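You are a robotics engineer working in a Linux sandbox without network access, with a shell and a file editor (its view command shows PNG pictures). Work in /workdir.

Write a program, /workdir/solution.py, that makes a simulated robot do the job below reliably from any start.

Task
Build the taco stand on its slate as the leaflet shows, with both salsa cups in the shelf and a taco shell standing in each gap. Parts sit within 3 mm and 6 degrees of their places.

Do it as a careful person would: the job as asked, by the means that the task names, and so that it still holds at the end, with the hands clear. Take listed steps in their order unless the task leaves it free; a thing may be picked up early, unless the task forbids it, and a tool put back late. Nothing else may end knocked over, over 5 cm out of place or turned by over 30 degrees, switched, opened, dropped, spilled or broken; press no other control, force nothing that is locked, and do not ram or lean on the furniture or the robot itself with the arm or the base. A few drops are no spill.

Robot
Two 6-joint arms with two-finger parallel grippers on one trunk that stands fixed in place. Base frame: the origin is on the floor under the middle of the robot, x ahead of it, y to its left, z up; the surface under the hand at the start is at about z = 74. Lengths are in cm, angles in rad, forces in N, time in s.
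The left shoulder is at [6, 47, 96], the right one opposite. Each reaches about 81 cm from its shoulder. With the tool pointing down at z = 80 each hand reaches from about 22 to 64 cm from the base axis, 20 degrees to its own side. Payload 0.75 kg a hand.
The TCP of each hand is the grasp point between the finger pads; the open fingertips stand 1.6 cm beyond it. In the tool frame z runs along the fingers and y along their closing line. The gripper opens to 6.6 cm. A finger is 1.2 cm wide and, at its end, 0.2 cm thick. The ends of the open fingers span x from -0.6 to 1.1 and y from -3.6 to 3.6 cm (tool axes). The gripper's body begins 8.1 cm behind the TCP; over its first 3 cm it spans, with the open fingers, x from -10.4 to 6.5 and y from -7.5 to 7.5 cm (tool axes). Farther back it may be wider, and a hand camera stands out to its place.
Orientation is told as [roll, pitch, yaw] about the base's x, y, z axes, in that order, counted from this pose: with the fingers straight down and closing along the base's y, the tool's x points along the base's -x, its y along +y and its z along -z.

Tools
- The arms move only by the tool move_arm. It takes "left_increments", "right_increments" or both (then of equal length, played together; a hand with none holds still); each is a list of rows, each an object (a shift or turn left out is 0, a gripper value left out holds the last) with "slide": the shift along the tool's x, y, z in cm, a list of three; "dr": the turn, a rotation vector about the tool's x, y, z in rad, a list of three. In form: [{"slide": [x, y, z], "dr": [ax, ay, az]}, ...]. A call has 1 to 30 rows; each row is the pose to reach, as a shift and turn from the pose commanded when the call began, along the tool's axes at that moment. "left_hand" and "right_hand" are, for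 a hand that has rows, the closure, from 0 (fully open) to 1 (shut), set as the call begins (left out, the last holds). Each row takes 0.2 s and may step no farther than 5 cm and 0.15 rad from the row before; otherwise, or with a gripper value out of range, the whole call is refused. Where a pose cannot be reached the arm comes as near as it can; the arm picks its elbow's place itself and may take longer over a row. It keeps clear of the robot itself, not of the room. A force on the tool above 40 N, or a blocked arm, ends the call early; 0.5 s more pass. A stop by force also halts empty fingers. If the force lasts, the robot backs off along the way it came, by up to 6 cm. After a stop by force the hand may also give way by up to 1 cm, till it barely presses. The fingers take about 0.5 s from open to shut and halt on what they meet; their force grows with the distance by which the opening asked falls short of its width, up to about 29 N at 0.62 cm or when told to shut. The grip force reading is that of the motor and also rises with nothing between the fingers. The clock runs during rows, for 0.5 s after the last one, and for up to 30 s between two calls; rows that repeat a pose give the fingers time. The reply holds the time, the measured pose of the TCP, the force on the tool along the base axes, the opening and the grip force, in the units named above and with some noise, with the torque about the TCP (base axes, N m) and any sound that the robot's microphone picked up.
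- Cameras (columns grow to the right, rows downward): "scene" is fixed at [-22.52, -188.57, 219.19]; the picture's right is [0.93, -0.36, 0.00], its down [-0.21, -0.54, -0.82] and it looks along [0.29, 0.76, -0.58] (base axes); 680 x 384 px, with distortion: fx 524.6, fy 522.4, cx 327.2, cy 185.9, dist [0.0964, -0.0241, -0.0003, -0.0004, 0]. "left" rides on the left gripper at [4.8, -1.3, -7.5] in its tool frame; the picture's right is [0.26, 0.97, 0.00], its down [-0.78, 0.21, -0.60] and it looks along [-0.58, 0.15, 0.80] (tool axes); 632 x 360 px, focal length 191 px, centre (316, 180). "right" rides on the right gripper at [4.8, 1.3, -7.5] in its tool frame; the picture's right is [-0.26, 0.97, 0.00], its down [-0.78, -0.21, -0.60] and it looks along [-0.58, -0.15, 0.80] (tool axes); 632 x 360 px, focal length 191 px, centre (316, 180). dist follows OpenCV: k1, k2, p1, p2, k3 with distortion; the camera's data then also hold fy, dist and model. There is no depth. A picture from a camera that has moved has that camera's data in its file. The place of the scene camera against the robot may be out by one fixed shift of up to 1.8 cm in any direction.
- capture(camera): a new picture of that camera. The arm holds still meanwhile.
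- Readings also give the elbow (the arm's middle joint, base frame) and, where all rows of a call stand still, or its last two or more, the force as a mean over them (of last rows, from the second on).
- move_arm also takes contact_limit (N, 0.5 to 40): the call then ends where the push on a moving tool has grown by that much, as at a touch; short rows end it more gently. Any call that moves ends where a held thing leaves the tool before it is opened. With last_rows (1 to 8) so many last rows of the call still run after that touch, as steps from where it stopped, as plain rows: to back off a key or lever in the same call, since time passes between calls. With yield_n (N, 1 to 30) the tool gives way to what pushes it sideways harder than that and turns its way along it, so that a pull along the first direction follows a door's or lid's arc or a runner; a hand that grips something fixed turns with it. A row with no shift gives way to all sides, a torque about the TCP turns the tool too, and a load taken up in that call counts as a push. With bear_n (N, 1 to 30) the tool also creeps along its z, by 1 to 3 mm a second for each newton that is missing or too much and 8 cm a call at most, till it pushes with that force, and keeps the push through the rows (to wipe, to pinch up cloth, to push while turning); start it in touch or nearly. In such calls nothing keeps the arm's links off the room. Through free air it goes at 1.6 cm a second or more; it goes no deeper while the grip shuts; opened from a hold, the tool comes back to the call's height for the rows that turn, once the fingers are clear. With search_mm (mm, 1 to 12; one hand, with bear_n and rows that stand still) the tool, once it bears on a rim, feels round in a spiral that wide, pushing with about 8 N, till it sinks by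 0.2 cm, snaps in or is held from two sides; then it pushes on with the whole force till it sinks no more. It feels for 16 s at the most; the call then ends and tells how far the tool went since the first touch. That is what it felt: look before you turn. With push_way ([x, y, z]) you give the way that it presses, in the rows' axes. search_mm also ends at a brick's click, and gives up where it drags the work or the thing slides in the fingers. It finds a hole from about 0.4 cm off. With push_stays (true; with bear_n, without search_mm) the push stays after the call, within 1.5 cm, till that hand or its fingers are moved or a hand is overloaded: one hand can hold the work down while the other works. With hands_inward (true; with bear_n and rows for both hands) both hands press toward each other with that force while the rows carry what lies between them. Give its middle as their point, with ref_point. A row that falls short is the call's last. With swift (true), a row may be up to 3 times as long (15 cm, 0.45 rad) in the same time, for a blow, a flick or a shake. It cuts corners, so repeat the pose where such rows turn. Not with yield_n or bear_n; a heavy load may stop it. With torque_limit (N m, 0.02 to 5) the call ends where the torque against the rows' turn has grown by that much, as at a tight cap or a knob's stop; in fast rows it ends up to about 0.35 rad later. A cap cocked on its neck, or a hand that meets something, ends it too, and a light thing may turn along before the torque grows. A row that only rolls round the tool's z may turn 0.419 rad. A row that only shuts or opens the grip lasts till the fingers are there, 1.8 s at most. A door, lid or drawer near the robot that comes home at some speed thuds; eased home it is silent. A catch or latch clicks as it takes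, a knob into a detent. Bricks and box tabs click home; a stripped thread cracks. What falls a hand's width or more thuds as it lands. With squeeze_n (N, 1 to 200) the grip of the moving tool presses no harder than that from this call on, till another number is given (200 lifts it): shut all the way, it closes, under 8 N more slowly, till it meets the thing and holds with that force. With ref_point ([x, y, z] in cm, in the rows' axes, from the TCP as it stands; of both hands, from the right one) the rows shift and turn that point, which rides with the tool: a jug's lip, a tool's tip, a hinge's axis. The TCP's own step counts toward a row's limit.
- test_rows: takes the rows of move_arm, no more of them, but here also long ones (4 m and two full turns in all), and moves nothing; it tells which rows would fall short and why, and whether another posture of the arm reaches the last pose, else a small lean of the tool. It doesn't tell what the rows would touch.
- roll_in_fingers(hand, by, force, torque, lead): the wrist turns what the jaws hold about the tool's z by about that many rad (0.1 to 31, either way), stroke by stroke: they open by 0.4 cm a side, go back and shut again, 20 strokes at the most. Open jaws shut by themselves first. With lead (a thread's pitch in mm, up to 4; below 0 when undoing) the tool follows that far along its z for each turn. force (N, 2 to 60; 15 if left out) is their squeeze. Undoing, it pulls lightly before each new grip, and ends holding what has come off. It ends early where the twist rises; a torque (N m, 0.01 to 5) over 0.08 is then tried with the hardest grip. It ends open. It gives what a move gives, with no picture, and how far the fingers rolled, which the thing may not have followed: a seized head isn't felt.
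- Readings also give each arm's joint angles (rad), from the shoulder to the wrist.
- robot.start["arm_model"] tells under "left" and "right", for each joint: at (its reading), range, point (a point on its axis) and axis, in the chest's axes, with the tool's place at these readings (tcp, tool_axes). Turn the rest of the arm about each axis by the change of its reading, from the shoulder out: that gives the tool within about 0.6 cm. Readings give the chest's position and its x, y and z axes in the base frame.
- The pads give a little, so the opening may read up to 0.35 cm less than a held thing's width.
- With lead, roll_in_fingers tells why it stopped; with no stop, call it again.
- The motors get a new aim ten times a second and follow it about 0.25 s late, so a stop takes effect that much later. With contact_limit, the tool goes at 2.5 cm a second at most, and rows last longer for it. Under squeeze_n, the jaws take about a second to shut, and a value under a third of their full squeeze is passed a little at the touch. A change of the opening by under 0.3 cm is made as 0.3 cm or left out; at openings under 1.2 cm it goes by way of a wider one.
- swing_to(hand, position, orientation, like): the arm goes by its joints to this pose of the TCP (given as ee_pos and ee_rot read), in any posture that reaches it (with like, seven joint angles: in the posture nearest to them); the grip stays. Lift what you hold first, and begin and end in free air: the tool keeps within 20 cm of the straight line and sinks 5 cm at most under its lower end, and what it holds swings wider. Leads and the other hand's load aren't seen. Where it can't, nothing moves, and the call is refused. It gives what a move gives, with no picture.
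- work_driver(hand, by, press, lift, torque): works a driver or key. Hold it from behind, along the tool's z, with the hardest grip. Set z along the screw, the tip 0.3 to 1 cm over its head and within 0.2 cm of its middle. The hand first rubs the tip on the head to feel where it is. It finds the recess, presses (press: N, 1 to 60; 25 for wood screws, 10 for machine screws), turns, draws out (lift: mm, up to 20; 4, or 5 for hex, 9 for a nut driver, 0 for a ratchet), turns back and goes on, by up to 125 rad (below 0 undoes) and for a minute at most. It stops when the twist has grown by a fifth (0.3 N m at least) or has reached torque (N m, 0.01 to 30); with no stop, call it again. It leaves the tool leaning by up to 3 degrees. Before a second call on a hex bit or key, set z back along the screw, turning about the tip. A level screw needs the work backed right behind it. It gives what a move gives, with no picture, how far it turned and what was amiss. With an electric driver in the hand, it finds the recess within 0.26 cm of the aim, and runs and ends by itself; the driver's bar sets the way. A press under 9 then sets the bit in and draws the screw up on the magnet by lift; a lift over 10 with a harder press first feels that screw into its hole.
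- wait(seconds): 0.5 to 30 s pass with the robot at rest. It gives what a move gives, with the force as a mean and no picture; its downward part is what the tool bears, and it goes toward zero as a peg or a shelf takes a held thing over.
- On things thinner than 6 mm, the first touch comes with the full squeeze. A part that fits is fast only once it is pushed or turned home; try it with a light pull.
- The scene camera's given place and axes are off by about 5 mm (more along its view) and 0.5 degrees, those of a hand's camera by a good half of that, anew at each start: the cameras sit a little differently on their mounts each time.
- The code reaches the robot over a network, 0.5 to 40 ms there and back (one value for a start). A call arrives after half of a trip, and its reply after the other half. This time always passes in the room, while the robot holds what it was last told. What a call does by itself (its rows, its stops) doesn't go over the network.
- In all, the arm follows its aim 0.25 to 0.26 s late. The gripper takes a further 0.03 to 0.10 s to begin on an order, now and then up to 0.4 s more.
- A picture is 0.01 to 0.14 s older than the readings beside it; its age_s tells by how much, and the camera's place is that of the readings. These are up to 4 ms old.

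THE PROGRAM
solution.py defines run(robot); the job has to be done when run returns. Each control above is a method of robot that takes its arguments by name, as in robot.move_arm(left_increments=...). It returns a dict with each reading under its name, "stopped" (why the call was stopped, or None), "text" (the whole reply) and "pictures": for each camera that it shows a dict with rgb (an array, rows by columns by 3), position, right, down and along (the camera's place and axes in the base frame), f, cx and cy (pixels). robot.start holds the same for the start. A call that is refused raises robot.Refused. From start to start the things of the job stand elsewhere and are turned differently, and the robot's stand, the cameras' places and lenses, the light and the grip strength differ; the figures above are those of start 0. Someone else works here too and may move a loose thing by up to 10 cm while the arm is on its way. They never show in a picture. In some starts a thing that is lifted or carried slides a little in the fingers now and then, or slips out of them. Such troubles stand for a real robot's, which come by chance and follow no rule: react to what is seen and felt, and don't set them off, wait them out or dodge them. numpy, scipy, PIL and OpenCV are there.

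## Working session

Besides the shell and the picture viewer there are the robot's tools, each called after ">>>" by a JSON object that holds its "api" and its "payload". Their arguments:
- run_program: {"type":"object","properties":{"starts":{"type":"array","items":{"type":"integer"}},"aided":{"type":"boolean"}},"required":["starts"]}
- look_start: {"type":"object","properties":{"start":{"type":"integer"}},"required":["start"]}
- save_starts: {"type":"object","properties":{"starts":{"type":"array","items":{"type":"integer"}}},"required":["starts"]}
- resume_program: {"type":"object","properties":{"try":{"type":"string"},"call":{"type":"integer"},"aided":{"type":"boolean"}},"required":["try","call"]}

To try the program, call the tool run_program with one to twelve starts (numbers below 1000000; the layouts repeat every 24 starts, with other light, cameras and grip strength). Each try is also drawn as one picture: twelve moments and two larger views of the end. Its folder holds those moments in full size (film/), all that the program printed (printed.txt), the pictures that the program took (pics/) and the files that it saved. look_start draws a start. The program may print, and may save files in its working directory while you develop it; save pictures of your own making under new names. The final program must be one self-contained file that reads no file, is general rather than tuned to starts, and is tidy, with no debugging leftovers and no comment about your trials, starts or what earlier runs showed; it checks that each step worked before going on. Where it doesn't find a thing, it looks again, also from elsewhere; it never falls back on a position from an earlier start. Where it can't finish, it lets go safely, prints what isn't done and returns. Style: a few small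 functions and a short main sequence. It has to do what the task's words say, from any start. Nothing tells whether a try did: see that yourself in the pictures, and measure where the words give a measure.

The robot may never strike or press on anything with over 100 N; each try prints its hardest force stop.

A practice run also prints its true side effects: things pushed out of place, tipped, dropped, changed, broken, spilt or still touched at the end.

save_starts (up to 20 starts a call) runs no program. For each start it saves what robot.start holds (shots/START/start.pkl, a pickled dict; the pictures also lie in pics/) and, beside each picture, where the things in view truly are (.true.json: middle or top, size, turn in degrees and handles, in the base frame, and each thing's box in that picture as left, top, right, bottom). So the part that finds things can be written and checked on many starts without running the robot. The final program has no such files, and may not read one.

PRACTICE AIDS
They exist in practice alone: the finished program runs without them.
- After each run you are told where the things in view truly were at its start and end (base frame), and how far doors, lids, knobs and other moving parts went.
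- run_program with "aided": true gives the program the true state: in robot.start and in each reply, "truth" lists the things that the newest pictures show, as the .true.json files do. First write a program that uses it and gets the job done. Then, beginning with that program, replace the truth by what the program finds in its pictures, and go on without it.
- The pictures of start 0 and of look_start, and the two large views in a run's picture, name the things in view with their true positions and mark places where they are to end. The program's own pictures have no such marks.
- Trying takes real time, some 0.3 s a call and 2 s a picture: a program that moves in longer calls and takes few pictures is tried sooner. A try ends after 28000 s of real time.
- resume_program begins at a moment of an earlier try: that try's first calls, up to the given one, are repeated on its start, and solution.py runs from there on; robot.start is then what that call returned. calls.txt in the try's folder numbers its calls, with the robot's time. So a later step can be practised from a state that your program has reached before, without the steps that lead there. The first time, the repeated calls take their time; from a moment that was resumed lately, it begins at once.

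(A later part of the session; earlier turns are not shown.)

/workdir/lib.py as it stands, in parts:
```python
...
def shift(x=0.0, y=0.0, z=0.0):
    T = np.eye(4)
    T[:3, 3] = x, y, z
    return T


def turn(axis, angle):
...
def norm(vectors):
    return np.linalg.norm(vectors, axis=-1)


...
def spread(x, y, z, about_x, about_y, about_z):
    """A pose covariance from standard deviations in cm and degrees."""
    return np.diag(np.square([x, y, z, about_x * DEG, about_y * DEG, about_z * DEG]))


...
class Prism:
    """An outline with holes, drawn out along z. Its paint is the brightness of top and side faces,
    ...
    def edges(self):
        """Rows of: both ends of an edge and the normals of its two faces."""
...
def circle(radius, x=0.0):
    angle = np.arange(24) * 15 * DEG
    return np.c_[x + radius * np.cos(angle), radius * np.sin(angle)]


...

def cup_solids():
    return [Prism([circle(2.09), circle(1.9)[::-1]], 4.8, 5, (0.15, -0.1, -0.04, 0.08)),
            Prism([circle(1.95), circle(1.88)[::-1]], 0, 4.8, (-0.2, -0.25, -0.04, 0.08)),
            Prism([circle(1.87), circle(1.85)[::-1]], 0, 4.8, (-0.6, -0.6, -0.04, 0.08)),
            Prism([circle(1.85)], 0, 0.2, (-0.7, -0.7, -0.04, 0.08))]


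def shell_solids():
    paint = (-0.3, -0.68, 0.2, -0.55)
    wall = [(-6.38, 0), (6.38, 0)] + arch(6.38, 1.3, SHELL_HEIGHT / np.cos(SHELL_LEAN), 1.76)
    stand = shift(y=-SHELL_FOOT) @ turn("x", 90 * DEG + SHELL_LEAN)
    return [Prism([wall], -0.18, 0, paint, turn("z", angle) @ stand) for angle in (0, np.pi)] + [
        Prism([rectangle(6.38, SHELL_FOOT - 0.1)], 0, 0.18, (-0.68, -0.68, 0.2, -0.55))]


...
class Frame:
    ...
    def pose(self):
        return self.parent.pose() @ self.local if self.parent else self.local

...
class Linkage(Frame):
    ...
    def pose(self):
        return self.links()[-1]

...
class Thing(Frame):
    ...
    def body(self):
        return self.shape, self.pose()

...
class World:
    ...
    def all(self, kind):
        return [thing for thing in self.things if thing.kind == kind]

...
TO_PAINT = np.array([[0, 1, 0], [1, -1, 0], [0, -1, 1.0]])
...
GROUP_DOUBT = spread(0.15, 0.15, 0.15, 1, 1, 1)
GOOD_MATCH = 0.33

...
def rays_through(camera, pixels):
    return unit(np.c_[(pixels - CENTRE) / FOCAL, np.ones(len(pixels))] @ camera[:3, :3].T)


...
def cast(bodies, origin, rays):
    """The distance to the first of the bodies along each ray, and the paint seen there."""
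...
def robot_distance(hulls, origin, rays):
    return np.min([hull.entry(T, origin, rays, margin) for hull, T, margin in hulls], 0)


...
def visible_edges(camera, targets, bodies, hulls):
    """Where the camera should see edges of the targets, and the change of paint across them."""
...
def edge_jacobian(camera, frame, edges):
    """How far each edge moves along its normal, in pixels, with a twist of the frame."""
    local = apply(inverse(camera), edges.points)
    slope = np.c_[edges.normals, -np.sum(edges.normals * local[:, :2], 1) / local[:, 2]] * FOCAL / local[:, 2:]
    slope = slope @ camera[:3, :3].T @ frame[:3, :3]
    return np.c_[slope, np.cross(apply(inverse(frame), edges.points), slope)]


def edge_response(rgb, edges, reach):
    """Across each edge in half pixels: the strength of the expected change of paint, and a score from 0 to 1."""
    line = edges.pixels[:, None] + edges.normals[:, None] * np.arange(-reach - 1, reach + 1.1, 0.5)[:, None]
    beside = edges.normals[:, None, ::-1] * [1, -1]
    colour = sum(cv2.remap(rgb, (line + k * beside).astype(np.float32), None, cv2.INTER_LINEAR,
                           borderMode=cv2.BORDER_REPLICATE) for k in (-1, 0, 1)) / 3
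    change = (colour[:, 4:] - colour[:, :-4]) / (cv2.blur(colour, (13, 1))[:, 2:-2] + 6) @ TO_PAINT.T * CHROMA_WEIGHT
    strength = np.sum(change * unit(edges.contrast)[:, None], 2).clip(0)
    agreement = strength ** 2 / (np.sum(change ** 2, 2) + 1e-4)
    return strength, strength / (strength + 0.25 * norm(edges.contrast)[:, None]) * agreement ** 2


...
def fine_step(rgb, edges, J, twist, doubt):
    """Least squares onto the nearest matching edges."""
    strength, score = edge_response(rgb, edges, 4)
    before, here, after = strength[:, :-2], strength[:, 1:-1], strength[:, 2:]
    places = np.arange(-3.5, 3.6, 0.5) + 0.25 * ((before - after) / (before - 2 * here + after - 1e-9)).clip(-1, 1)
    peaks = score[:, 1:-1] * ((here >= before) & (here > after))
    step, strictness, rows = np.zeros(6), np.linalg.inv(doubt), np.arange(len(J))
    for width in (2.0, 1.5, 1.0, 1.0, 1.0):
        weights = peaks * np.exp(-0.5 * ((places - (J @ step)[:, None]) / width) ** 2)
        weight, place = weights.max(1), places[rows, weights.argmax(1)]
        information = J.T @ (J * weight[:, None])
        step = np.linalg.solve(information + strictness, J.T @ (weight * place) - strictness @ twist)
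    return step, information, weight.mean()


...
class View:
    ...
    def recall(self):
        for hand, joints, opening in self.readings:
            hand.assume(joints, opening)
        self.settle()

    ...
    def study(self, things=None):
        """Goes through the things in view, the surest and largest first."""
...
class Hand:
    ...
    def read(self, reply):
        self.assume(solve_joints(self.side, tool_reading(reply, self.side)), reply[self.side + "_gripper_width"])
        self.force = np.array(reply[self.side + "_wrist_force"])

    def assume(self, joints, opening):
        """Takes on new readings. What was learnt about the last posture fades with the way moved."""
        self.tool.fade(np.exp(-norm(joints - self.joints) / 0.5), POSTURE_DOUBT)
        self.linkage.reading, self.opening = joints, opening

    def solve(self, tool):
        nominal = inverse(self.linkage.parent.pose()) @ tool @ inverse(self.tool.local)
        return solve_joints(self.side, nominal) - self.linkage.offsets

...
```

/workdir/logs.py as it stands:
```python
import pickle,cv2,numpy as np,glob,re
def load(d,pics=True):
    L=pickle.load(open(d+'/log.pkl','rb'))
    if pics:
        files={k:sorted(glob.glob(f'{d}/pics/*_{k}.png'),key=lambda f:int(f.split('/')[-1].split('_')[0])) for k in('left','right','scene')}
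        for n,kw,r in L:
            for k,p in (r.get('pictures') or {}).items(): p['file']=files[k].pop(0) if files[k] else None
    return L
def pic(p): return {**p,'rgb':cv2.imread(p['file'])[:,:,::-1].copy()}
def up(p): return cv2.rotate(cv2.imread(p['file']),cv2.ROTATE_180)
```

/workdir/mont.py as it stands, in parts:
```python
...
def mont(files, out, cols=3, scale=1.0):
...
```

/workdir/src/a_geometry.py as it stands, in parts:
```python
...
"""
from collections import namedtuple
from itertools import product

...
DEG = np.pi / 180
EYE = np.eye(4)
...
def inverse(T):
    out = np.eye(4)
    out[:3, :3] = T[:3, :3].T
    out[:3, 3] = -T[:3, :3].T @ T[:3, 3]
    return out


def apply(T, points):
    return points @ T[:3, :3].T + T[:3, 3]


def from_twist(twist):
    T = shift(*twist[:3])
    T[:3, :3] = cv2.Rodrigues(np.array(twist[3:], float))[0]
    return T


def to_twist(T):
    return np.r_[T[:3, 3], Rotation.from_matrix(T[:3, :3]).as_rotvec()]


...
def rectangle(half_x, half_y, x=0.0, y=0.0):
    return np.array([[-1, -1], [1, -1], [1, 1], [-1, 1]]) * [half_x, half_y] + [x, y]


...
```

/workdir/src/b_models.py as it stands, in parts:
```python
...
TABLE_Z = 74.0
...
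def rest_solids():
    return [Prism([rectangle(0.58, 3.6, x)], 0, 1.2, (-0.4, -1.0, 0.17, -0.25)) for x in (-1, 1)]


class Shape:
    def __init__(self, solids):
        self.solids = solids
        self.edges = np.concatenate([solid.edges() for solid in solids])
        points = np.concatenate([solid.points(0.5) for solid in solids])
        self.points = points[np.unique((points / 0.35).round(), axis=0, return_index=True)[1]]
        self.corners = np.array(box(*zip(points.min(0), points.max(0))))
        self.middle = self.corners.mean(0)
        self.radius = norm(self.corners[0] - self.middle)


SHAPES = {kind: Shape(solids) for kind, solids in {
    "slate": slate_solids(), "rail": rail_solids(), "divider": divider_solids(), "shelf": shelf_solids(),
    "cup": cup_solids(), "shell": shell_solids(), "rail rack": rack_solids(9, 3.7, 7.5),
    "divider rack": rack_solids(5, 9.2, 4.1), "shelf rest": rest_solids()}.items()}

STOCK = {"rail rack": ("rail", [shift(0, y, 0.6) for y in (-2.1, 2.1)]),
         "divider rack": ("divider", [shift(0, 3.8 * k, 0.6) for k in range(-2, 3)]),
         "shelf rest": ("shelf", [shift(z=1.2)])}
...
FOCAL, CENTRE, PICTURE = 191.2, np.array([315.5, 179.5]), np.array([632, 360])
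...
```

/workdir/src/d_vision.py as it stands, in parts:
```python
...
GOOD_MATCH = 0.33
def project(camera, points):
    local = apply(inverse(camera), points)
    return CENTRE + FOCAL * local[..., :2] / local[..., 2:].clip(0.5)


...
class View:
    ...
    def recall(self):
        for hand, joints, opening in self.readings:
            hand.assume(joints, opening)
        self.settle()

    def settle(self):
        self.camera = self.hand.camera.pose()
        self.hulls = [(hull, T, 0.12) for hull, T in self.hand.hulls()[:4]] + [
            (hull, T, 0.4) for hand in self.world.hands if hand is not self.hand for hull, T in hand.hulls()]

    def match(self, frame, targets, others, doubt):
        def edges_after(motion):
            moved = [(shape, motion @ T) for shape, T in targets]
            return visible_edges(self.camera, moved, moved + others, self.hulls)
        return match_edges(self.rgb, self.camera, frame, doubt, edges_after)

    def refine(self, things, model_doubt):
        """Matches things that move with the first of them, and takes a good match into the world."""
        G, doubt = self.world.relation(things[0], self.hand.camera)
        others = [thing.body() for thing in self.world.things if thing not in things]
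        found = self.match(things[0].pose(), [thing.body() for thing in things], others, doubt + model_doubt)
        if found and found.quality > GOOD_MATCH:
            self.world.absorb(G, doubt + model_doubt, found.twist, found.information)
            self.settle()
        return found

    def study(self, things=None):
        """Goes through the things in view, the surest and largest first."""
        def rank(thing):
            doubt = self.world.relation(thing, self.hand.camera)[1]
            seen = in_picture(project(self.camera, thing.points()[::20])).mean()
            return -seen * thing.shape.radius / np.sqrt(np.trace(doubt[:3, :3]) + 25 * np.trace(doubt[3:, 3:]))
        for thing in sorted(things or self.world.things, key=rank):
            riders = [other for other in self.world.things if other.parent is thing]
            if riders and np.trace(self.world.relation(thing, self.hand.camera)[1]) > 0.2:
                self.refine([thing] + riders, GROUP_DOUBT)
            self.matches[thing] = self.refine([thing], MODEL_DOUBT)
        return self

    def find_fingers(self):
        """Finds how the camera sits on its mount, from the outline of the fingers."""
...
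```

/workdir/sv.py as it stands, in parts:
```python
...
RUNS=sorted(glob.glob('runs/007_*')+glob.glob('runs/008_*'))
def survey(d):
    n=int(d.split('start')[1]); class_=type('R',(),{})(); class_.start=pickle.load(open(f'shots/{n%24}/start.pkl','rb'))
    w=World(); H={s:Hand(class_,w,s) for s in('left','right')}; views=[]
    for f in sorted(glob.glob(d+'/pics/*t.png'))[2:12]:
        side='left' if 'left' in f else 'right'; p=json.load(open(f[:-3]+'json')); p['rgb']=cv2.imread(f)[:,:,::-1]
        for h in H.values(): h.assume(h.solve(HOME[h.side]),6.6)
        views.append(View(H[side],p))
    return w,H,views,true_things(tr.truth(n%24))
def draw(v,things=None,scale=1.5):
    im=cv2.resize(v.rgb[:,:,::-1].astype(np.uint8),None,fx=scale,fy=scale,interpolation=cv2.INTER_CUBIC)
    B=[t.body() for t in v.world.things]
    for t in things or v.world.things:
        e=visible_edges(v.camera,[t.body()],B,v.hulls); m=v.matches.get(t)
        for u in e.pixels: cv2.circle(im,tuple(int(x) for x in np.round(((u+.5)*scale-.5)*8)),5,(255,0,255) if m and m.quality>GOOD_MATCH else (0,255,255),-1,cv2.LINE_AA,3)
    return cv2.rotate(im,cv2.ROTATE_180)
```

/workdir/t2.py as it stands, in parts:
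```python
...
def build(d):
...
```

View /workdir/tmp/m.png

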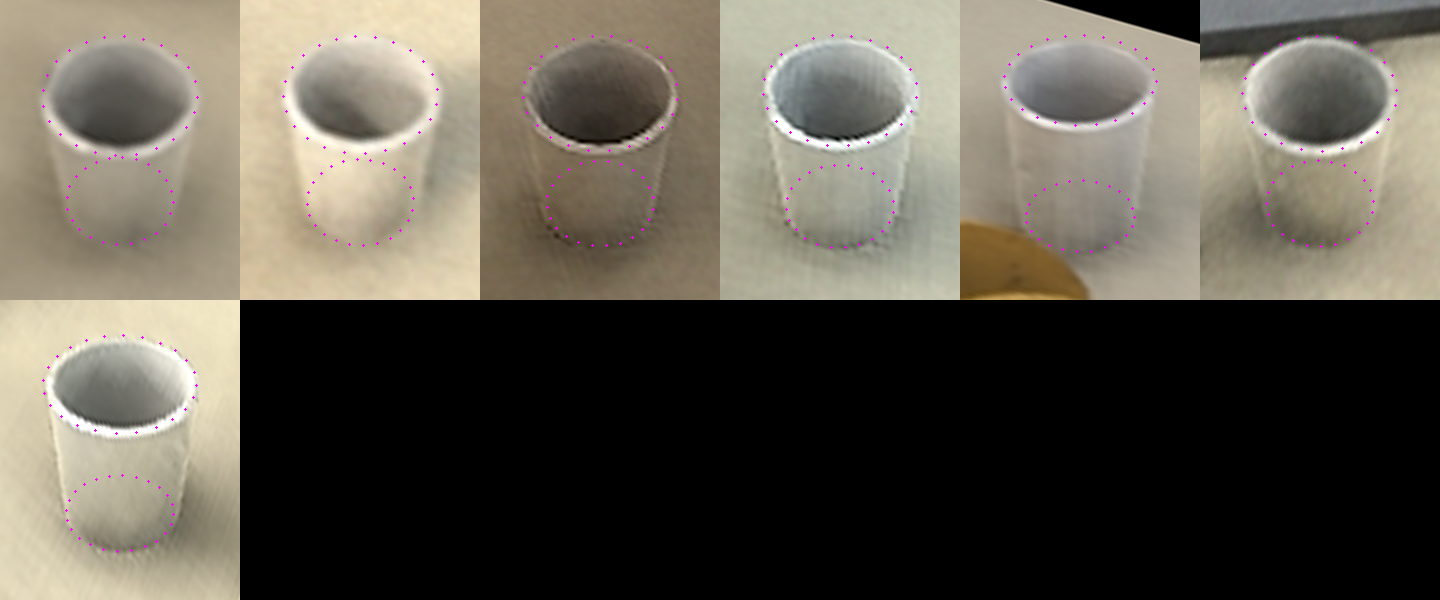

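```bash
cd /workdir && python - <<'EOF'
import re
s=open('src/b_models.py').read()
a=s.index('def cup_solids'); b=s.index('def shell_solids')
s=s[:a]+'''def cup_solids():
    wall = [Prism([circle(1.66 + 0.13 * k)], 1.6 * k, 1.6 * (k + 1), (-0.1, -0.1, -0.03, 0.04)) for k in range(3)]
    return wall + [Prism([circle(2.09), circle(1.86)[::-1]], 4.8, 5, (0.15, 0.05, -0.04, 0.08)),
                   Prism([circle(1.87)], 4.9, 4.97, (-0.4, -0.4, -0.06, 0.12))]


'''+s[b:]
open('src/b_models.py','w').write(s)
s=open('src/d_vision.py').read()
s=s.replace("strength / (strength + 0.25 * norm(edges.contrast)[:, None]) * agreement ** 2","strength / (strength + PA + PB * norm(edges.contrast)[:, None]) * agreement ** PC")
s=s.replace("GOOD_MATCH = 0.33","GOOD_MATCH = 0.2\nPA, PB, PC, PD = 0, .25, 2, 0")
s=s.replace("return step, information, weight.mean()","return step, information, np.average(weight, weights=norm(edges.contrast).clip(0, 1) ** PD)")
open('src/d_vision.py','w').write(s)
EOF
cat > mk.sh <<'EOF'
#!/bin/bash
cd /workdir; cat src/[a-y]_*.py > lib.py
EOF
chmod +x mk.sh; ./mk.sh
cat > t3.py <<'EOF'
from t2 import *
import lib
rng=np.random.default_rng(0); C=[]
for d in RUNS[1:18:3]:
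    w,H,views,TT=build(d)
    for v in views:
        v.recall(); v.study()
        for t,m in v.matches.items():
            if m and m.count>60:
                B=[o.body() for o in w.things if o is not t]; a=rng.uniform(0,7)
                for bad,T in ((0,t.pose()),(1,shift(*rng.uniform(1,3)*np.array([np.cos(a),np.sin(a)]))@t.pose()@turn('z',rng.normal(0,.2)))):
                    e=visible_edges(v.camera,[(t.shape,T)],B+[(t.shape,T)],v.hulls)
                    if len(e.points)>60: C.append((t.kind,bad,v.rgb,e,edge_jacobian(v.camera,T,e)))
for P in[(0,.25,2,0),(0,.25,2,1),(.05,.1,2,1),(.05,.1,1,1),(.1,0,2,1),(.1,0,1,1),(.08,.05,1,2),(.15,0,1,1)]:
    lib.PA,lib.PB,lib.PC,lib.PD=P; Q={}
    for k,bad,rgb,e,J in C: Q.setdefault(k,([],[]))[bad].append(fine_step(rgb,e,J,np.zeros(6),spread(.2,.2,.1,1,1,2))[2])
    print(P,' '.join('%s %.2f/%.2f|%.2f'%(k[:3]+k[-1],np.quantile(q[0],.05),np.median(q[0]),np.quantile(q[1],.95)) for k,q in sorted(Q.items())))
EOF
export OMP_NUM_THREADS=1; time python t3.py
```

```text
(0, 0.25, 2, 0) cupp 0.33/0.45|0.11 divr 0.30/0.38|0.27 divk 0.24/0.32|0.22 rail 0.20/0.28|0.17 raik 0.26/0.39|0.12 shef 0.35/0.48|0.20 shel 0.27/0.34|0.19 slae 0.45/0.61|0.37
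(0, 0.25, 2, 1) cupp 0.36/0.50|0.12 divr 0.32/0.40|0.27 divk 0.28/0.38|0.26 rail 0.22/0.30|0.16 raik 0.30/0.42|0.12 shef 0.40/0.51|0.21 shel 0.37/0.47|0.22 slae 0.44/0.61|0.37
(0.05, 0.1, 2, 1) cupp 0.38/0.52|0.13 divr 0.38/0.47|0.31 divk 0.35/0.43|0.32 rail 0.26/0.34|0.18 raik 0.35/0.49|0.15 shef 0.47/0.61|0.26 shel 0.43/0.54|0.26 slae 0.51/0.67|0.41
(0.05, 0.1, 1, 1) cupp 0.44/0.58|0.15 divr 0.46/0.56|0.39 divk 0.39/0.50|0.34 rail 0.34/0.44|0.25 raik 0.44/0.55|0.18 shef 0.53/0.66|0.27 shel 0.49/0.59|0.30 slae 0.57/0.71|0.43
(0.1, 0, 2, 1) cupp 0.38/0.51|0.13 divr 0.43/0.52|0.35 divk 0.40/0.46|0.35 rail 0.28/0.37|0.20 raik 0.39/0.54|0.17 shef 0.53/0.69|0.32 shel 0.48/0.60|0.29 slae 0.55/0.72|0.45
(0.1, 0, 1, 1) cupp 0.44/0.57|0.15 divr 0.53/0.63|0.44 divk 0.45/0.54|0.39 rail 0.37/0.46|0.27 raik 0.48/0.60|0.21 shef 0.59/0.73|0.34 shel 0.54/0.65|0.32 slae 0.61/0.75|0.47
(0.08, 0.05, 1, 2) cupp 0.45/0.60|0.16 divr 0.49/0.60|0.40 divk 0.49/0.57|0.41 rail 0.38/0.46|0.25 raik 0.50/0.59|0.19 shef 0.61/0.71|0.31 shel 0.56/0.68|0.33 slae 0.59/0.73|0.44
(0.15, 0, 1, 1) cupp 0.39/0.52|0.12 divr 0.50/0.59|0.41 divk 0.41/0.50|0.35 rail 0.33/0.42|0.24 raik 0.44/0.55|0.18 shef 0.57/0.70|0.31 shel 0.52/0.62|0.31 slae 0.55/0.70|0.44
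real	0m15.397s
user	0m15.119s
sys	0m0.252s
```

```bash
cd /workdir && python - <<'EOF'
s=open('src/d_vision.py').read()
s=s.replace("strength / (strength + PA + PB * norm(edges.contrast)[:, None]) * agreement ** PC","strength / (strength + 0.08 + 0.05 * norm(edges.contrast)[:, None]) * agreement")
s=s.replace("GOOD_MATCH = 0.2\nPA, PB, PC, PD = 0, .25, 2, 0",'GOOD_MATCH = defaultdict(lambda: 0.42, cup=0.3, rail=0.3, slate=0.47)')
s=s.replace("norm(edges.contrast).clip(0, 1) ** PD","norm(edges.contrast).clip(0, 1) ** 2")
s=s.replace("found.quality > GOOD_MATCH:","found.quality > GOOD_MATCH[things[-1].kind]:")
open('src/d_vision.py','w').write(s)
s=open('src/a_geometry.py').read()
s=s.replace("from collections import namedtuple","from collections import defaultdict, namedtuple")
open('src/a_geometry.py','w').write(s)
s=open('sv.py').read()
s=s.replace("m.quality>GOOD_MATCH else","m.quality>GOOD_MATCH[t.kind] else")
open('sv.py','w').write(s)
EOF
./mk.sh; export OMP_NUM_THREADS=1; cat > t4.py <<'EOF'
from t2 import *
ims=[]
for d in RUNS[0:18:5]:
    w,H,views,TT=survey(d)
    for i in(2,5,6): ims.append(cv2.rotate(views[i].rgb[:,:,::-1].astype(np.uint8),cv2.ROTATE_180))
mont(ims,'tmp/m.png',3)
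EOF
python t4.py
```

```text
(no output)
```

View /workdir/tmp/m.png

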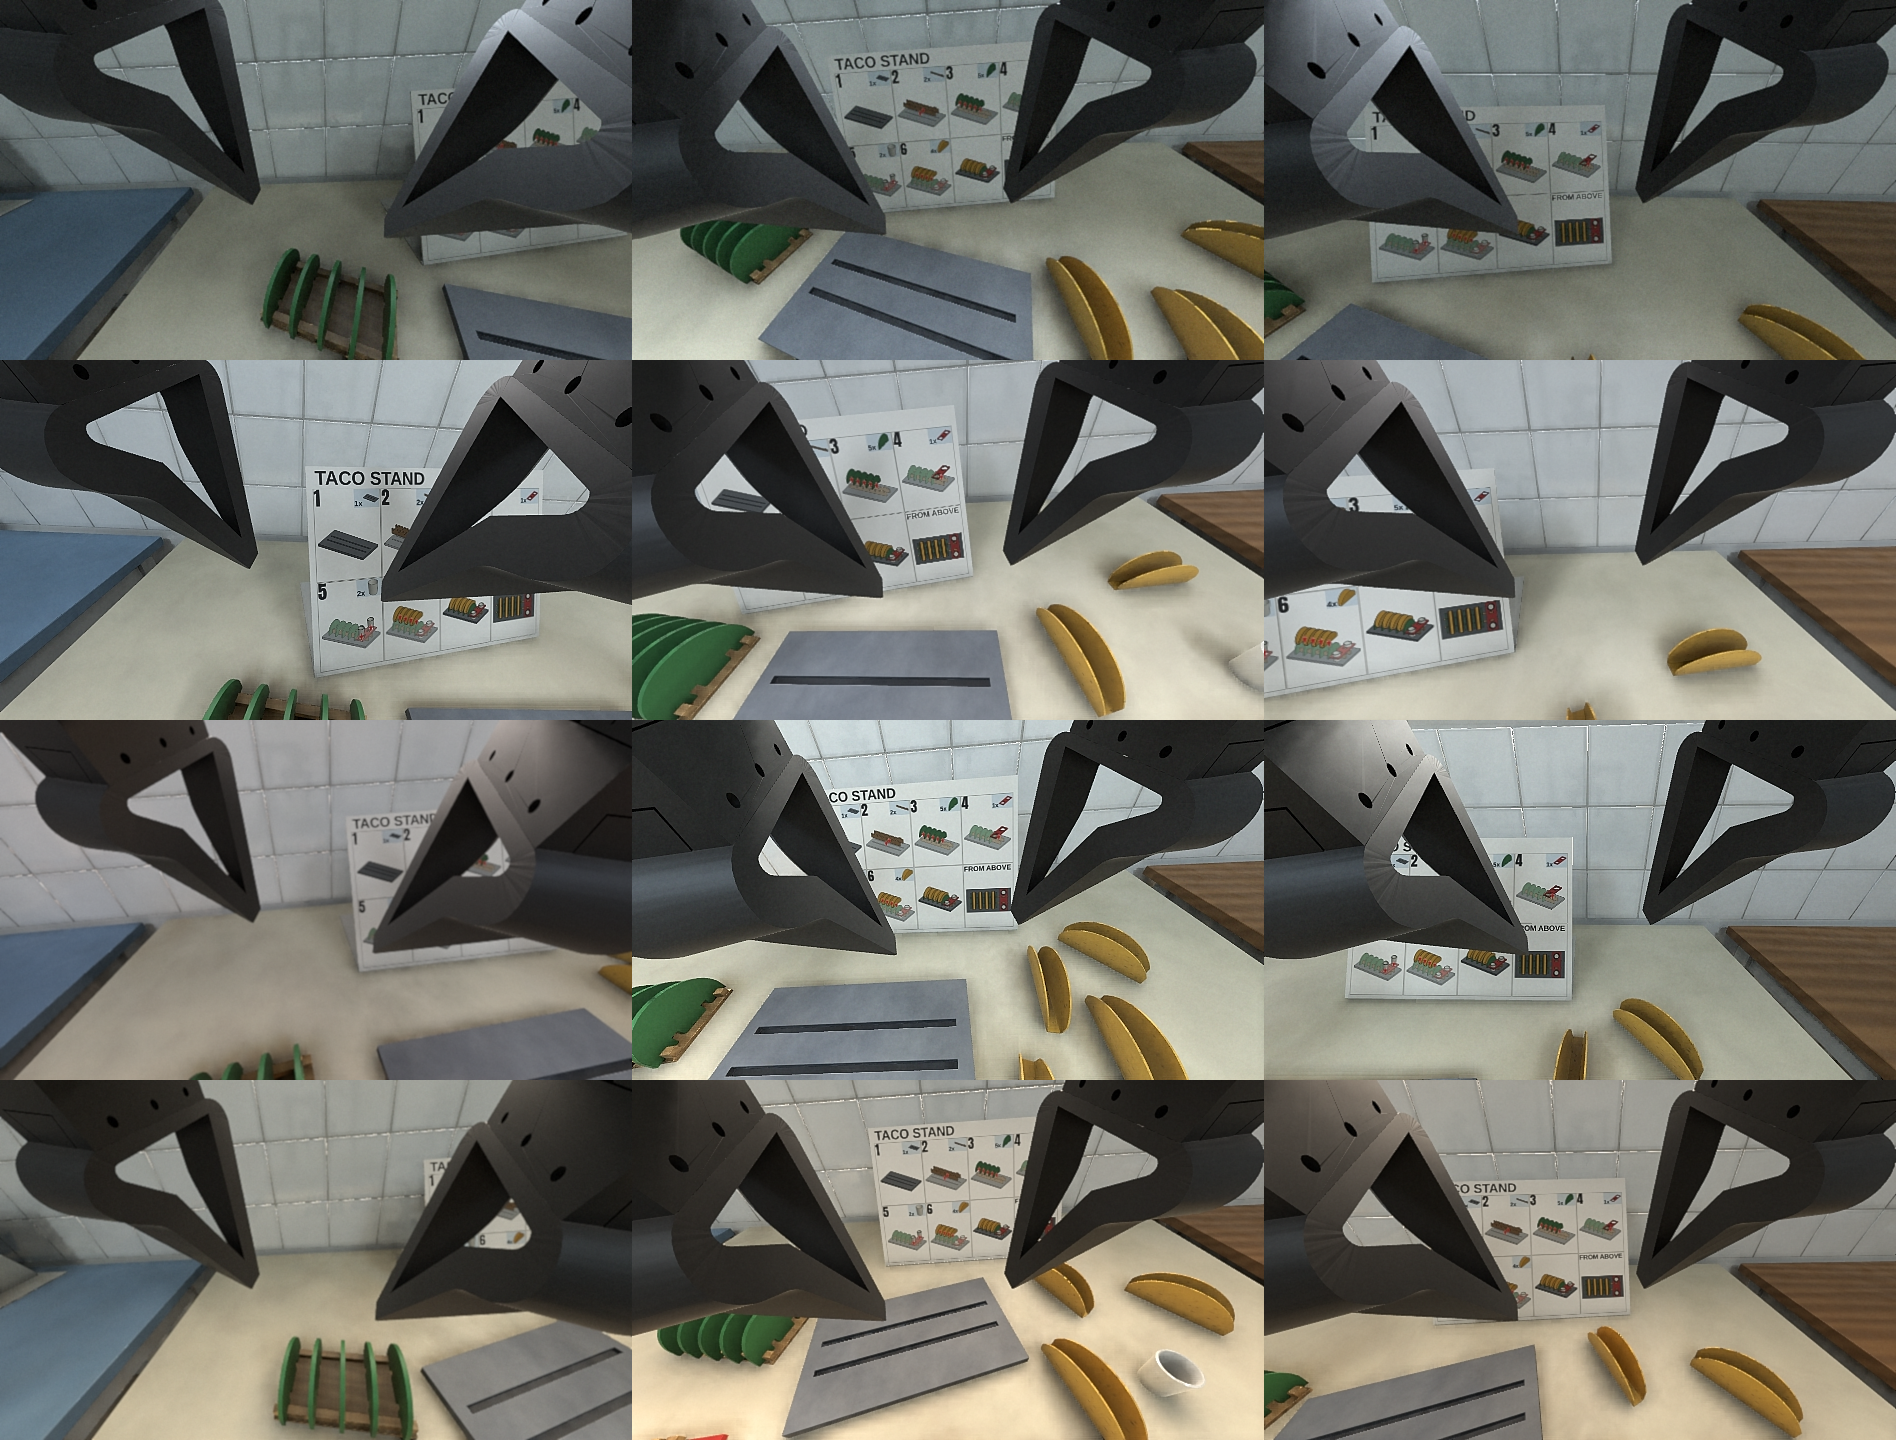

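```bash
cd /workdir && export OMP_NUM_THREADS=1; cat > t4.py <<'EOF'
from t2 import *
def ray(v,u):
    v.recall(); v.study(); return v.camera[:3,3],rays_through(v.camera,np.array([[631-u[0],359-u[1]]],float))[0]
def onz(v,u,z): o,r=ray(v,u); return o+r*(z-o[2])/r[2]
def tri(*a):
    A=np.zeros((3,3)); b=np.zeros(3)
    for v,u in a: o,r=ray(v,u); M=np.eye(3)-np.outer(r,r); A+=M; b+=M@o
    return np.linalg.solve(A,b)
w,H,V,TT=build(RUNS[0])
print(onz(V[6],(108,281),74.2),onz(V[6],(348,264),74.2),tri((V[6],(108,281)),(V[2],(426,264))),tri((V[6],(348,264)),(V[5],(422,197))),'top',tri((V[2],(411,91)),(V[5],(201,54)),(V[6],(104,110))))
w,H,V,TT=build(RUNS[5])
print(onz(V[2],(316,317),74.2),onz(V[5],(341,216),74.2),tri((V[2],(316,317)),(V[5],(114,253))),tri((V[6],(250,292)),(V[5],(341,216)),(V[2],(538,277))),'top',tri((V[2],(545,111)),(V[5],(323,45)),(V[6],(229,108))),'foot',onz(V[2],(301,223),74.2),onz(V[6],(259,217),74.2))
S={}
for d in RUNS[::2]:
    w,H,V,TT=build(d)
    for v in V:
        v.recall(); v.study(); px=np.mgrid[2:632:5,2:360:5].reshape(2,-1).T.astype(float); o=v.camera[:3,3]; r=rays_through(v.camera,px)
        free=robot_distance(v.hulls,o,r)>99; D=np.array([cast([t.body()],o,r)[0] for t in w.things]); P=o+r*((74-o[2])/r[:,2])[:,None]
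        c=np.log(cv2.blur(v.rgb,(3,3))[px[:,1].astype(int),px[:,0].astype(int)]+4)@TO_PAINT.T
        tab=free&(r[:,2]<0)&(P[:,0]>22)&(P[:,0]<62)&(abs(P[:,1]+8)<55); c=c-np.median(c[tab],0)
        S.setdefault('table',[]).append(c[tab&(D.min(0)>999)])
        for i,t in enumerate(w.things): S.setdefault(t.kind,[]).append(c[free&(D.argmin(0)==i)&(D.min(0)<999)])
for k,c in S.items(): c=np.concatenate(c); print(k,len(c),*np.quantile(c,[.05,.25,.5,.75,.95],axis=0).T)
EOF
python t4.py
```

```text
[64.93 10.67 74.2 ] [ 69.91 -31.87  74.2 ] [64.46  9.81 74.94] [ 69.89 -31.84  74.37] top [ 79.88  11.45 100.52]
[56.93 26.45 74.2 ] [ 64.16 -14.75  74.2 ] [56.99 26.45 74.16] [ 64.04 -14.73  74.31] top [ 78.46 -12.25 100.58] foot [75.6  29.73 74.2 ] [ 82.69 -11.42  74.2 ]
table 141492 [-0.41 -0.01  0.09  0.22  0.46] [-0.01 -0.    0.    0.01  0.05] [-0.05 -0.01 -0.    0.01  0.02]
slate 43332 [-0.88 -0.43 -0.2  -0.04  0.04] [-0.09 -0.07 -0.06 -0.05 -0.01] [0.1  0.15 0.16 0.17 0.18]
rail rack 3963 [-1.45 -1.05 -0.85 -0.64 -0.32] [0.12 0.18 0.22 0.24 0.3 ] [-0.43 -0.3  -0.26 -0.2  -0.11]
rail 4487 [-1.08 -0.74 -0.43 -0.18  0.02] [0.14 0.18 0.22 0.26 0.31] [-0.42 -0.34 -0.28 -0.24 -0.17]
divider rack 4504 [-1.37 -0.97 -0.68 -0.47 -0.2 ] [-0.12  0.08  0.13  0.16  0.21] [-0.37 -0.26 -0.2  -0.15 -0.08]
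divider 9328 [-1.36 -0.96 -0.69 -0.39  0.01] [-0.65 -0.56 -0.49 -0.37 -0.15] [-0.51 -0.43 -0.39 -0.31 -0.21]
shelf rest 172 [-1.32 -0.81 -0.54 -0.35 -0.11] [0.07 0.13 0.19 0.38 0.62] [-0.23 -0.18 -0.14 -0.1  -0.04]
shelf 2534 [-1.3  -0.95 -0.86 -0.74 -0.52] [0.42 0.71 0.82 0.89 0.97] [-0.03  0.04  0.06  0.07  0.1 ]
cup 2255 [-1.07 -0.47 -0.15  0.03  0.23] [-0.06 -0.04 -0.02 -0.    0.02] [-0.02  0.02  0.06  0.08  0.1 ]
shell 17523 [-1.05 -0.7  -0.44 -0.21  0.07] [0.14 0.2  0.23 0.26 0.32] [-0.86 -0.68 -0.6  -0.51 -0.31]
```

```bash
cd /workdir && python - <<'EOF'
s=open('src/b_models.py').read()
s=s.replace('''class Shape:''','''def leaflet_solids():
    return [Prism([rectangle(21, 15.1, y=15.1)], -0.4, 0, (0, 0, -0.05, 0.13), turn("x", 61 * DEG))]


class Shape:''')
s=s.replace('"shelf rest": rest_solids()}','"shelf rest": rest_solids(), "leaflet": leaflet_solids()}')
open('src/b_models.py','w').write(s)
s=open('src/d_vision.py').read()
s=s.replace("slate=0.47)","slate=0.47, leaflet=1.0)")
open('src/d_vision.py','w').write(s)
import pickle
st=pickle.load(open('shots/0/start.pkl','rb'))
print([j['range'] for j in st['arm_model']['left']['joints']] if 'joints' in st['arm_model']['left'] else st['arm_model']['left'])
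EOF
cat > src/f_find.py <<'EOF'


# ---------------------------------------------------------------- finding things on the table

CELL = 0.5
GRID = np.stack(np.meshgrid(np.arange(18, 86, CELL), np.arange(-70, 52, CELL)), -1)
CHROMAS = {"table": (0, 0), "grey": (-0.06, 0.14), "wood": (0.2, -0.27), "green": (-0.5, -0.38),
           "red": (0.8, 0.06), "yellow": (0.23, -0.62)}
COLOURS = {"slate": "grey", "leaflet": "grey", "rail": "wood", "divider": "green", "shelf": "red",
           "shell": "yellow", "cup": "hollow"}
SEARCH_DOUBT = spread(0.7, 0.7, 0.1, 0.5, 0.5, 5)


def colour_maps(view):
    """For each colour, where the picture shows it (1), does not (0), or shows the robot (nan)."""
    pixels = np.mgrid[2:PICTURE[1]:4, 2:PICTURE[0]:4][::-1].reshape(2, -1).T
    origin, rays = view.camera[:3, 3], rays_through(view.camera, pixels)
    free = np.isinf(robot_distance([(hull, T, margin + 0.2) for hull, T, margin in view.hulls], origin, rays))
    ground = origin + rays * (origin[2] - TABLE_Z) / (-rays[:, 2:]).clip(0.01)
    on_table = free & np.all(abs(ground[:, :2] - [44, -8]) < [23, 56], 1)
    paint = np.log(cv2.blur(view.rgb, (2, 2)) + 4) @ TO_PAINT.T
    paint -= np.median(paint[pixels[on_table, 1], pixels[on_table, 0]], 0) if on_table.any() else 0
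    nearest = np.argmin([norm(paint[..., 1:] - chroma) for chroma in CHROMAS.values()], 0)
    maps = {colour: nearest == k for k, colour in enumerate(CHROMAS)}
    dip = cv2.morphologyEx(paint[..., 0], cv2.MORPH_BLACKHAT, np.ones((41, 41)))
    maps["hollow"] = (dip / 0.35).clip(0, 1) * (paint[..., 2] / 0.06).clip(0, 1)
    free = cv2.resize(free.reshape(PICTURE[1] // 4, -1).astype(np.uint8), tuple(PICTURE), interpolation=cv2.INTER_NEAREST)
    return {colour: np.where(free, found, np.nan).astype(np.float32) for colour, found in maps.items()}


class Survey:
    """Several views, in which things are sought by colour and then confirmed by their edges."""

    def __init__(self, views):
        self.views, self.world = views, views[0].world
        self.maps = [colour_maps(view.recall()) for view in views]

    def layer(self, colour, z):
        """The share of the views in which each cell at this height shows the colour."""
        points = np.dstack([GRID, np.full(GRID.shape[:2], z)])
        seen = np.array([cv2.remap(maps[colour], project(view.camera, points).astype(np.float32), None,
                                   cv2.INTER_NEAREST, borderValue=np.nan) for view, maps in zip(self.views, self.maps)])
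        return np.nansum(seen, 0) / (np.isfinite(seen).sum(0) + 0.3)

    def candidates(self, colour, points, heights):
        """Places, best first, where these points show the colour and their surroundings do not."""
        yaws, size = np.arange(0, 360, 6) * DEG, int(norm(points[:, :2]).max() / CELL) + 6
        scores = np.zeros((len(yaws), *GRID.shape[:2]))
        for height in heights:
            layer = self.layer(colour, TABLE_Z + height)
            for score, yaw in zip(scores, yaws):
                cells = np.rint(apply(turn("z", yaw), points[abs(points[:, 2] - height) < 0.45]) / CELL).astype(int) + size
                inside = np.zeros((2 * size + 1, 2 * size + 1))
                inside[cells[:, 1], cells[:, 0]] = 1
                near, far = (cv2.dilate(inside, cv2.getStructuringElement(cv2.MORPH_ELLIPSE, (k, k))) for k in (3, 9))
                score += cv2.filter2D(layer, -1, inside / inside.sum() - (far - near) / (far - near).sum(),
                                      borderType=cv2.BORDER_CONSTANT) / len(heights)
        while scores.max() > 0.1:
            k, row, column = np.unravel_index(scores.argmax(), scores.shape)
            yield shift(*GRID[row, column], TABLE_Z) @ turn("z", yaws[k])
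            scores[:, norm(GRID - GRID[row, column]) < 2.5] = 0

    def confirm(self, pose, members, doubt):
        """Fits the members (shape and place within the pose) in the three views that show most of them."""
        others = [thing.body() for thing in self.world.things]

        def shown(view):
            bodies = [(shape, pose @ local) for shape, local in members]
            edges = visible_edges(view.camera, bodies, bodies + others, view.hulls)
            return len(edges.points) / norm(view.camera[:3, 3] - pose[:3, 3])
        fits = []
        for view in sorted(self.views, key=shown)[:-4:-1]:
            found = view.match(pose, [(shape, pose @ local) for shape, local in members], others, doubt)
            if found:
                fits.append((found.quality, found.count, pose @ from_twist(found.twist)))
        if not fits:
            return 0, pose
        return np.average([fit[0] for fit in fits], weights=[fit[1] for fit in fits]), max(fits, key=lambda fit: fit[0] * fit[1])[2]

    def seek(self, kind, places=(EYE,), support=None, doubt=SEARCH_DOUBT):
        """The best fitting pose for parts of this kind at these places within it, or None."""
        members = [(SHAPES[kind], place) for place in places] + ([(SHAPES[support], EYE)] if support else [])
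        points = np.concatenate([apply(place, SHAPES[kind].points) for place in places])
        top = points[:, 2].max()
        heights = [top - 0.1] if kind in ("slate", "shelf", "cup") else [0.45 * top, 0.8 * top]
        taken = [apply(thing.pose(), thing.shape.middle) for thing in self.world.all(kind)]
        fits = []
        for pose in islice(self.candidates(COLOURS[kind], points, heights), 14):
            for way in (0, np.pi) if kind == "rail" else (0,):
                quality, found = self.confirm(pose @ turn("z", way), members, doubt)
                if all(norm(apply(found @ places[0], SHAPES[kind].middle) - other) > 2.5 for other in taken):
                    fits.append((quality / GOOD_MATCH[kind], found))
            if len(fits) > 1 and max(fit[0] for fit in fits) > 1.1:
                break
        quality, pose = max(fits, key=lambda fit: fit[0], default=(0, None))
        return pose if quality > 1 else None

    def study(self):
        for view in self.views:
            view.recall().study()
        for view in self.views:
            view.recall()


def upright(pose):
    """The same place and heading, standing on the table."""
    return shift(*pose[:2, 3], TABLE_Z) @ turn("z", np.arctan2(pose[1, 0], pose[0, 0]))


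def take_stock(survey):
    """Adds to the world what it still lacks, and tells what could not be found."""
    world, standing = survey.world, spread(0.7, 0.7, 0.02, 0.05, 0.05, 4)
    if not world.all("slate"):
        pose = survey.seek("slate", doubt=spread(2, 2, 1, 2, 2, 6))
        if pose is None:
            return ["slate"]
        Thing(world, "slate", None, upright(pose) @ turn("z", np.pi * (pose[1, 0] > 0)), 6 * standing)
        survey.study()
    for rack, (kind, places) in STOCK.items():
        pose = None if world.all(kind) else survey.seek(kind, places, rack)
        if pose is not None:
            support = Thing(world, rack, None, upright(pose), standing)
            for place in places:
                Thing(world, kind, support, place, spread(0.1, 0.05, 0.02, 1, 0.2, 0.3))
            survey.study()
    for kind in ("shell", "cup"):
        while len(world.all(kind)) < COUNTS[kind] and (pose := survey.seek(kind)) is not None:
            Thing(world, kind, None, upright(pose), standing)
    survey.study()
    return [kind for kind in COUNTS if len(world.all(kind)) < COUNTS[kind]]


def find_leaflet(survey):
    """The leaflet is only an obstacle. Its foot is the line where white begins above the bare table."""
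    white, bare = survey.layer("grey", TABLE_Z + 1.5), survey.layer("table", TABLE_Z)
    along = np.linspace(-21, 21, 43)

    def share(layer, origins, yaw, xs, y):
        cells = (origins[:, None] + apply(turn("z", yaw), np.c_[xs, np.full(len(xs), y), 0 * xs])[:, :2] - GRID[0, 0]) / CELL
        return cv2.remap(layer, cells.astype(np.float32), None, cv2.INTER_LINEAR).mean(1)
    slate = survey.world.all("slate")[0].pose()
    origins = GRID[::2, ::2].reshape(-1, 2)
    origins = origins[(origins - slate[:2, 3]) @ slate[:2, 1] > 5]
    yaws = np.arange(-130, -49, 4) * DEG
    scores = np.array([share(white, origins, yaw, along, 1.5) + share(white, origins, yaw, along, 4)
                       - share(white, origins, yaw, along, -1) + share(bare, origins, yaw, along, -1)
                       + 0.3 * share(bare, origins, yaw, np.array([-24, -23, 23, 24.0]), 0.5) for yaw in yaws])
    k, index = np.unravel_index(scores.argmax(), scores.shape)
    return Thing(survey.world, "leaflet", None, shift(*origins[index], TABLE_Z) @ turn("z", yaws[k]), np.zeros((6, 6)))
EOF
python - <<'EOF'
s=open('/workdir/src/d_vision.py').read()
s=s.replace("""            hand.assume(joints, opening)
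        self.settle()
""","""            hand.assume(joints, opening)
        self.settle()
        return self
""")
s=s.replace("for thing in sorted(things or self.world.things, key=rank):","for thing in sorted(things or [thing for thing in self.world.things if thing.kind != \"leaflet\"], key=rank):")
s=s.replace(", leaflet=1.0)",")")
open('/workdir/src/d_vision.py','w').write(s)
s=open('/workdir/src/a_geometry.py').read()
s=s.replace("from itertools import product","from itertools import islice, product")
open('/workdir/src/a_geometry.py','w').write(s)
s=open('/workdir/src/b_models.py').read()
s=s.replace('STOCK = {','COUNTS = {"rail": 2, "divider": 5, "shelf": 1, "cup": 2, "shell": 4}\nSTOCK = {')
open('/workdir/src/b_models.py','w').write(s)
EOF
./mk.sh; cat > t5.py <<'EOF'
from sv import *
import time,sys
ims=[]
for d in RUNS[int(sys.argv[1]):int(sys.argv[2])]:
    w,H,V,TT=survey(d); t0=time.time()
    for v in (V[0],V[4]): v.recall().find_fingers()
    V=[V[i] for i in(5,3,4,1,2,0,6,7,8,9)]
    s=Survey(V); miss=take_stock(s); out=[]
    for t in w.things:
        c=[(norm(T[:3,3]-t.pose()[:3,3]),T) for k,T in TT if k==t.kind]
        if c:
            e,T=min(c,key=lambda x:x[0]); a=to_twist(inverse(T)@t.pose())[5]/DEG; a=0 if t.kind=='cup' else a if t.kind=='rail' else (a+90)%180-90
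            out.append((e,abs(a),t.kind))
    l=find_leaflet(s) if 'slate' not in miss else None
    print(d[-2:],miss,'worst %.2f %s'%(max(out)[0],max(out)[2]),'yaw %.1f'%max(o[1] for o in out),'t %.1f'%(time.time()-t0),l and l.pose()[:2,3],flush=True)
    v=V[0].recall(); im=v.rgb[:,:,::-1].astype(np.uint8)
    for u in project(v.camera,apply(l.pose(),np.concatenate([np.linspace(a,b,40) for a,b in l.shape.edges[:,:2]]))): cv2.circle(im,tuple(int(x) for x in u),1,(255,0,255),-1)
    ims.append(cv2.rotate(im,cv2.ROTATE_180))
mont(ims,'tmp/m%s.png'%sys.argv[1],3,.8)
EOF
export OMP_NUM_THREADS=1; (python t5.py 0 9 > tmp/a.txt 2>&1 &  python t5.py 9 18 > tmp/b.txt 2>&1; wait); cat tmp/a.txt tmp/b.txt
```

```text
{'at': [0.95312, 0.51435, 0.0, 1.07861, 0.0007, 1.5612, 0.95173], 'range': [[-3.05433, 3.05433], [-1.81514, 1.22173], [0.0, 0.0], [0.03491, 3.10669], [-3.05433, 3.05433], [-1.8326, 2.19911], [-3.05433, 3.05433]], 'point': [[6.0, 47.0, -4.81], [6.0, 47.0, 0.0], [6.0, 47.0, 0.0], [17.55, 30.74, 23.19], [29.13, 14.44, 22.74], [34.92, 6.29, 22.52], [34.84, 6.39, 12.05]], 'axis': [[0.0, 0.0, -1.0], [0.8153, 0.5791, 0.0], [0.0, 0.0, 0.0], [0.8153, 0.5791, 0.0], [-0.5789, 0.8151, 0.0222], [0.8153, 0.5791, -0.0006], [0.0078, -0.01, 0.9999]], 'slides': [False, False, False, False, False, False, False], 'tcp': [34.77, 6.49, 2.55], 'tool_axes': [[-1.0, 0.0007, 0.0071], [0.0007, 1.0, 0.01], [-0.007, 0.01, -0.9999]]}
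24 [] worst 0.95 shell yaw 0.7 t 6.3 [ 67. -10.]
25 [] worst 1.61 shell yaw 1.2 t 6.1 [74. 20.]
26 [] worst 1.14 shell yaw 0.6 t 5.9 [ 77. -21.]
27 [] worst 1.19 divider yaw 1.1 t 6.1 [ 68. -12.]
28 [] worst 0.59 shell yaw 0.5 t 6.3 [69.  5.]
29 [] worst 0.84 shell yaw 0.6 t 6.0 [60.  6.]
30 [] worst 0.96 shell yaw 0.7 t 6.0 [70.  0.]
31 [] worst 0.86 shell yaw 1.0 t 6.1 [68.  7.]
32 ['rail'] worst 1.09 divider yaw 1.0 t 8.1 [64. -6.]
33 [] worst 0.79 shell yaw 0.6 t 6.4 [70. -9.]
34 [] worst 1.49 shell yaw 1.0 t 6.4 [68. -1.]
35 [] worst 0.94 shell yaw 1.0 t 6.2 [70. -2.]
37 [] worst 52.22 cup yaw 0.9 t 6.1 [67. -2.]
40 [] worst 0.67 cup yaw 0.5 t 6.5 [70.  0.]
42 [] worst 0.93 shell yaw 0.7 t 6.4 [66. -8.]
43 [] worst 1.02 divider yaw 1.4 t 6.3 [ 75. -15.]
46 [] worst 0.45 divider yaw 0.4 t 6.3 [ 59. -18.]
47 [] worst 0.54 shell yaw 0.6 t 6.4 [70. -8.]
```

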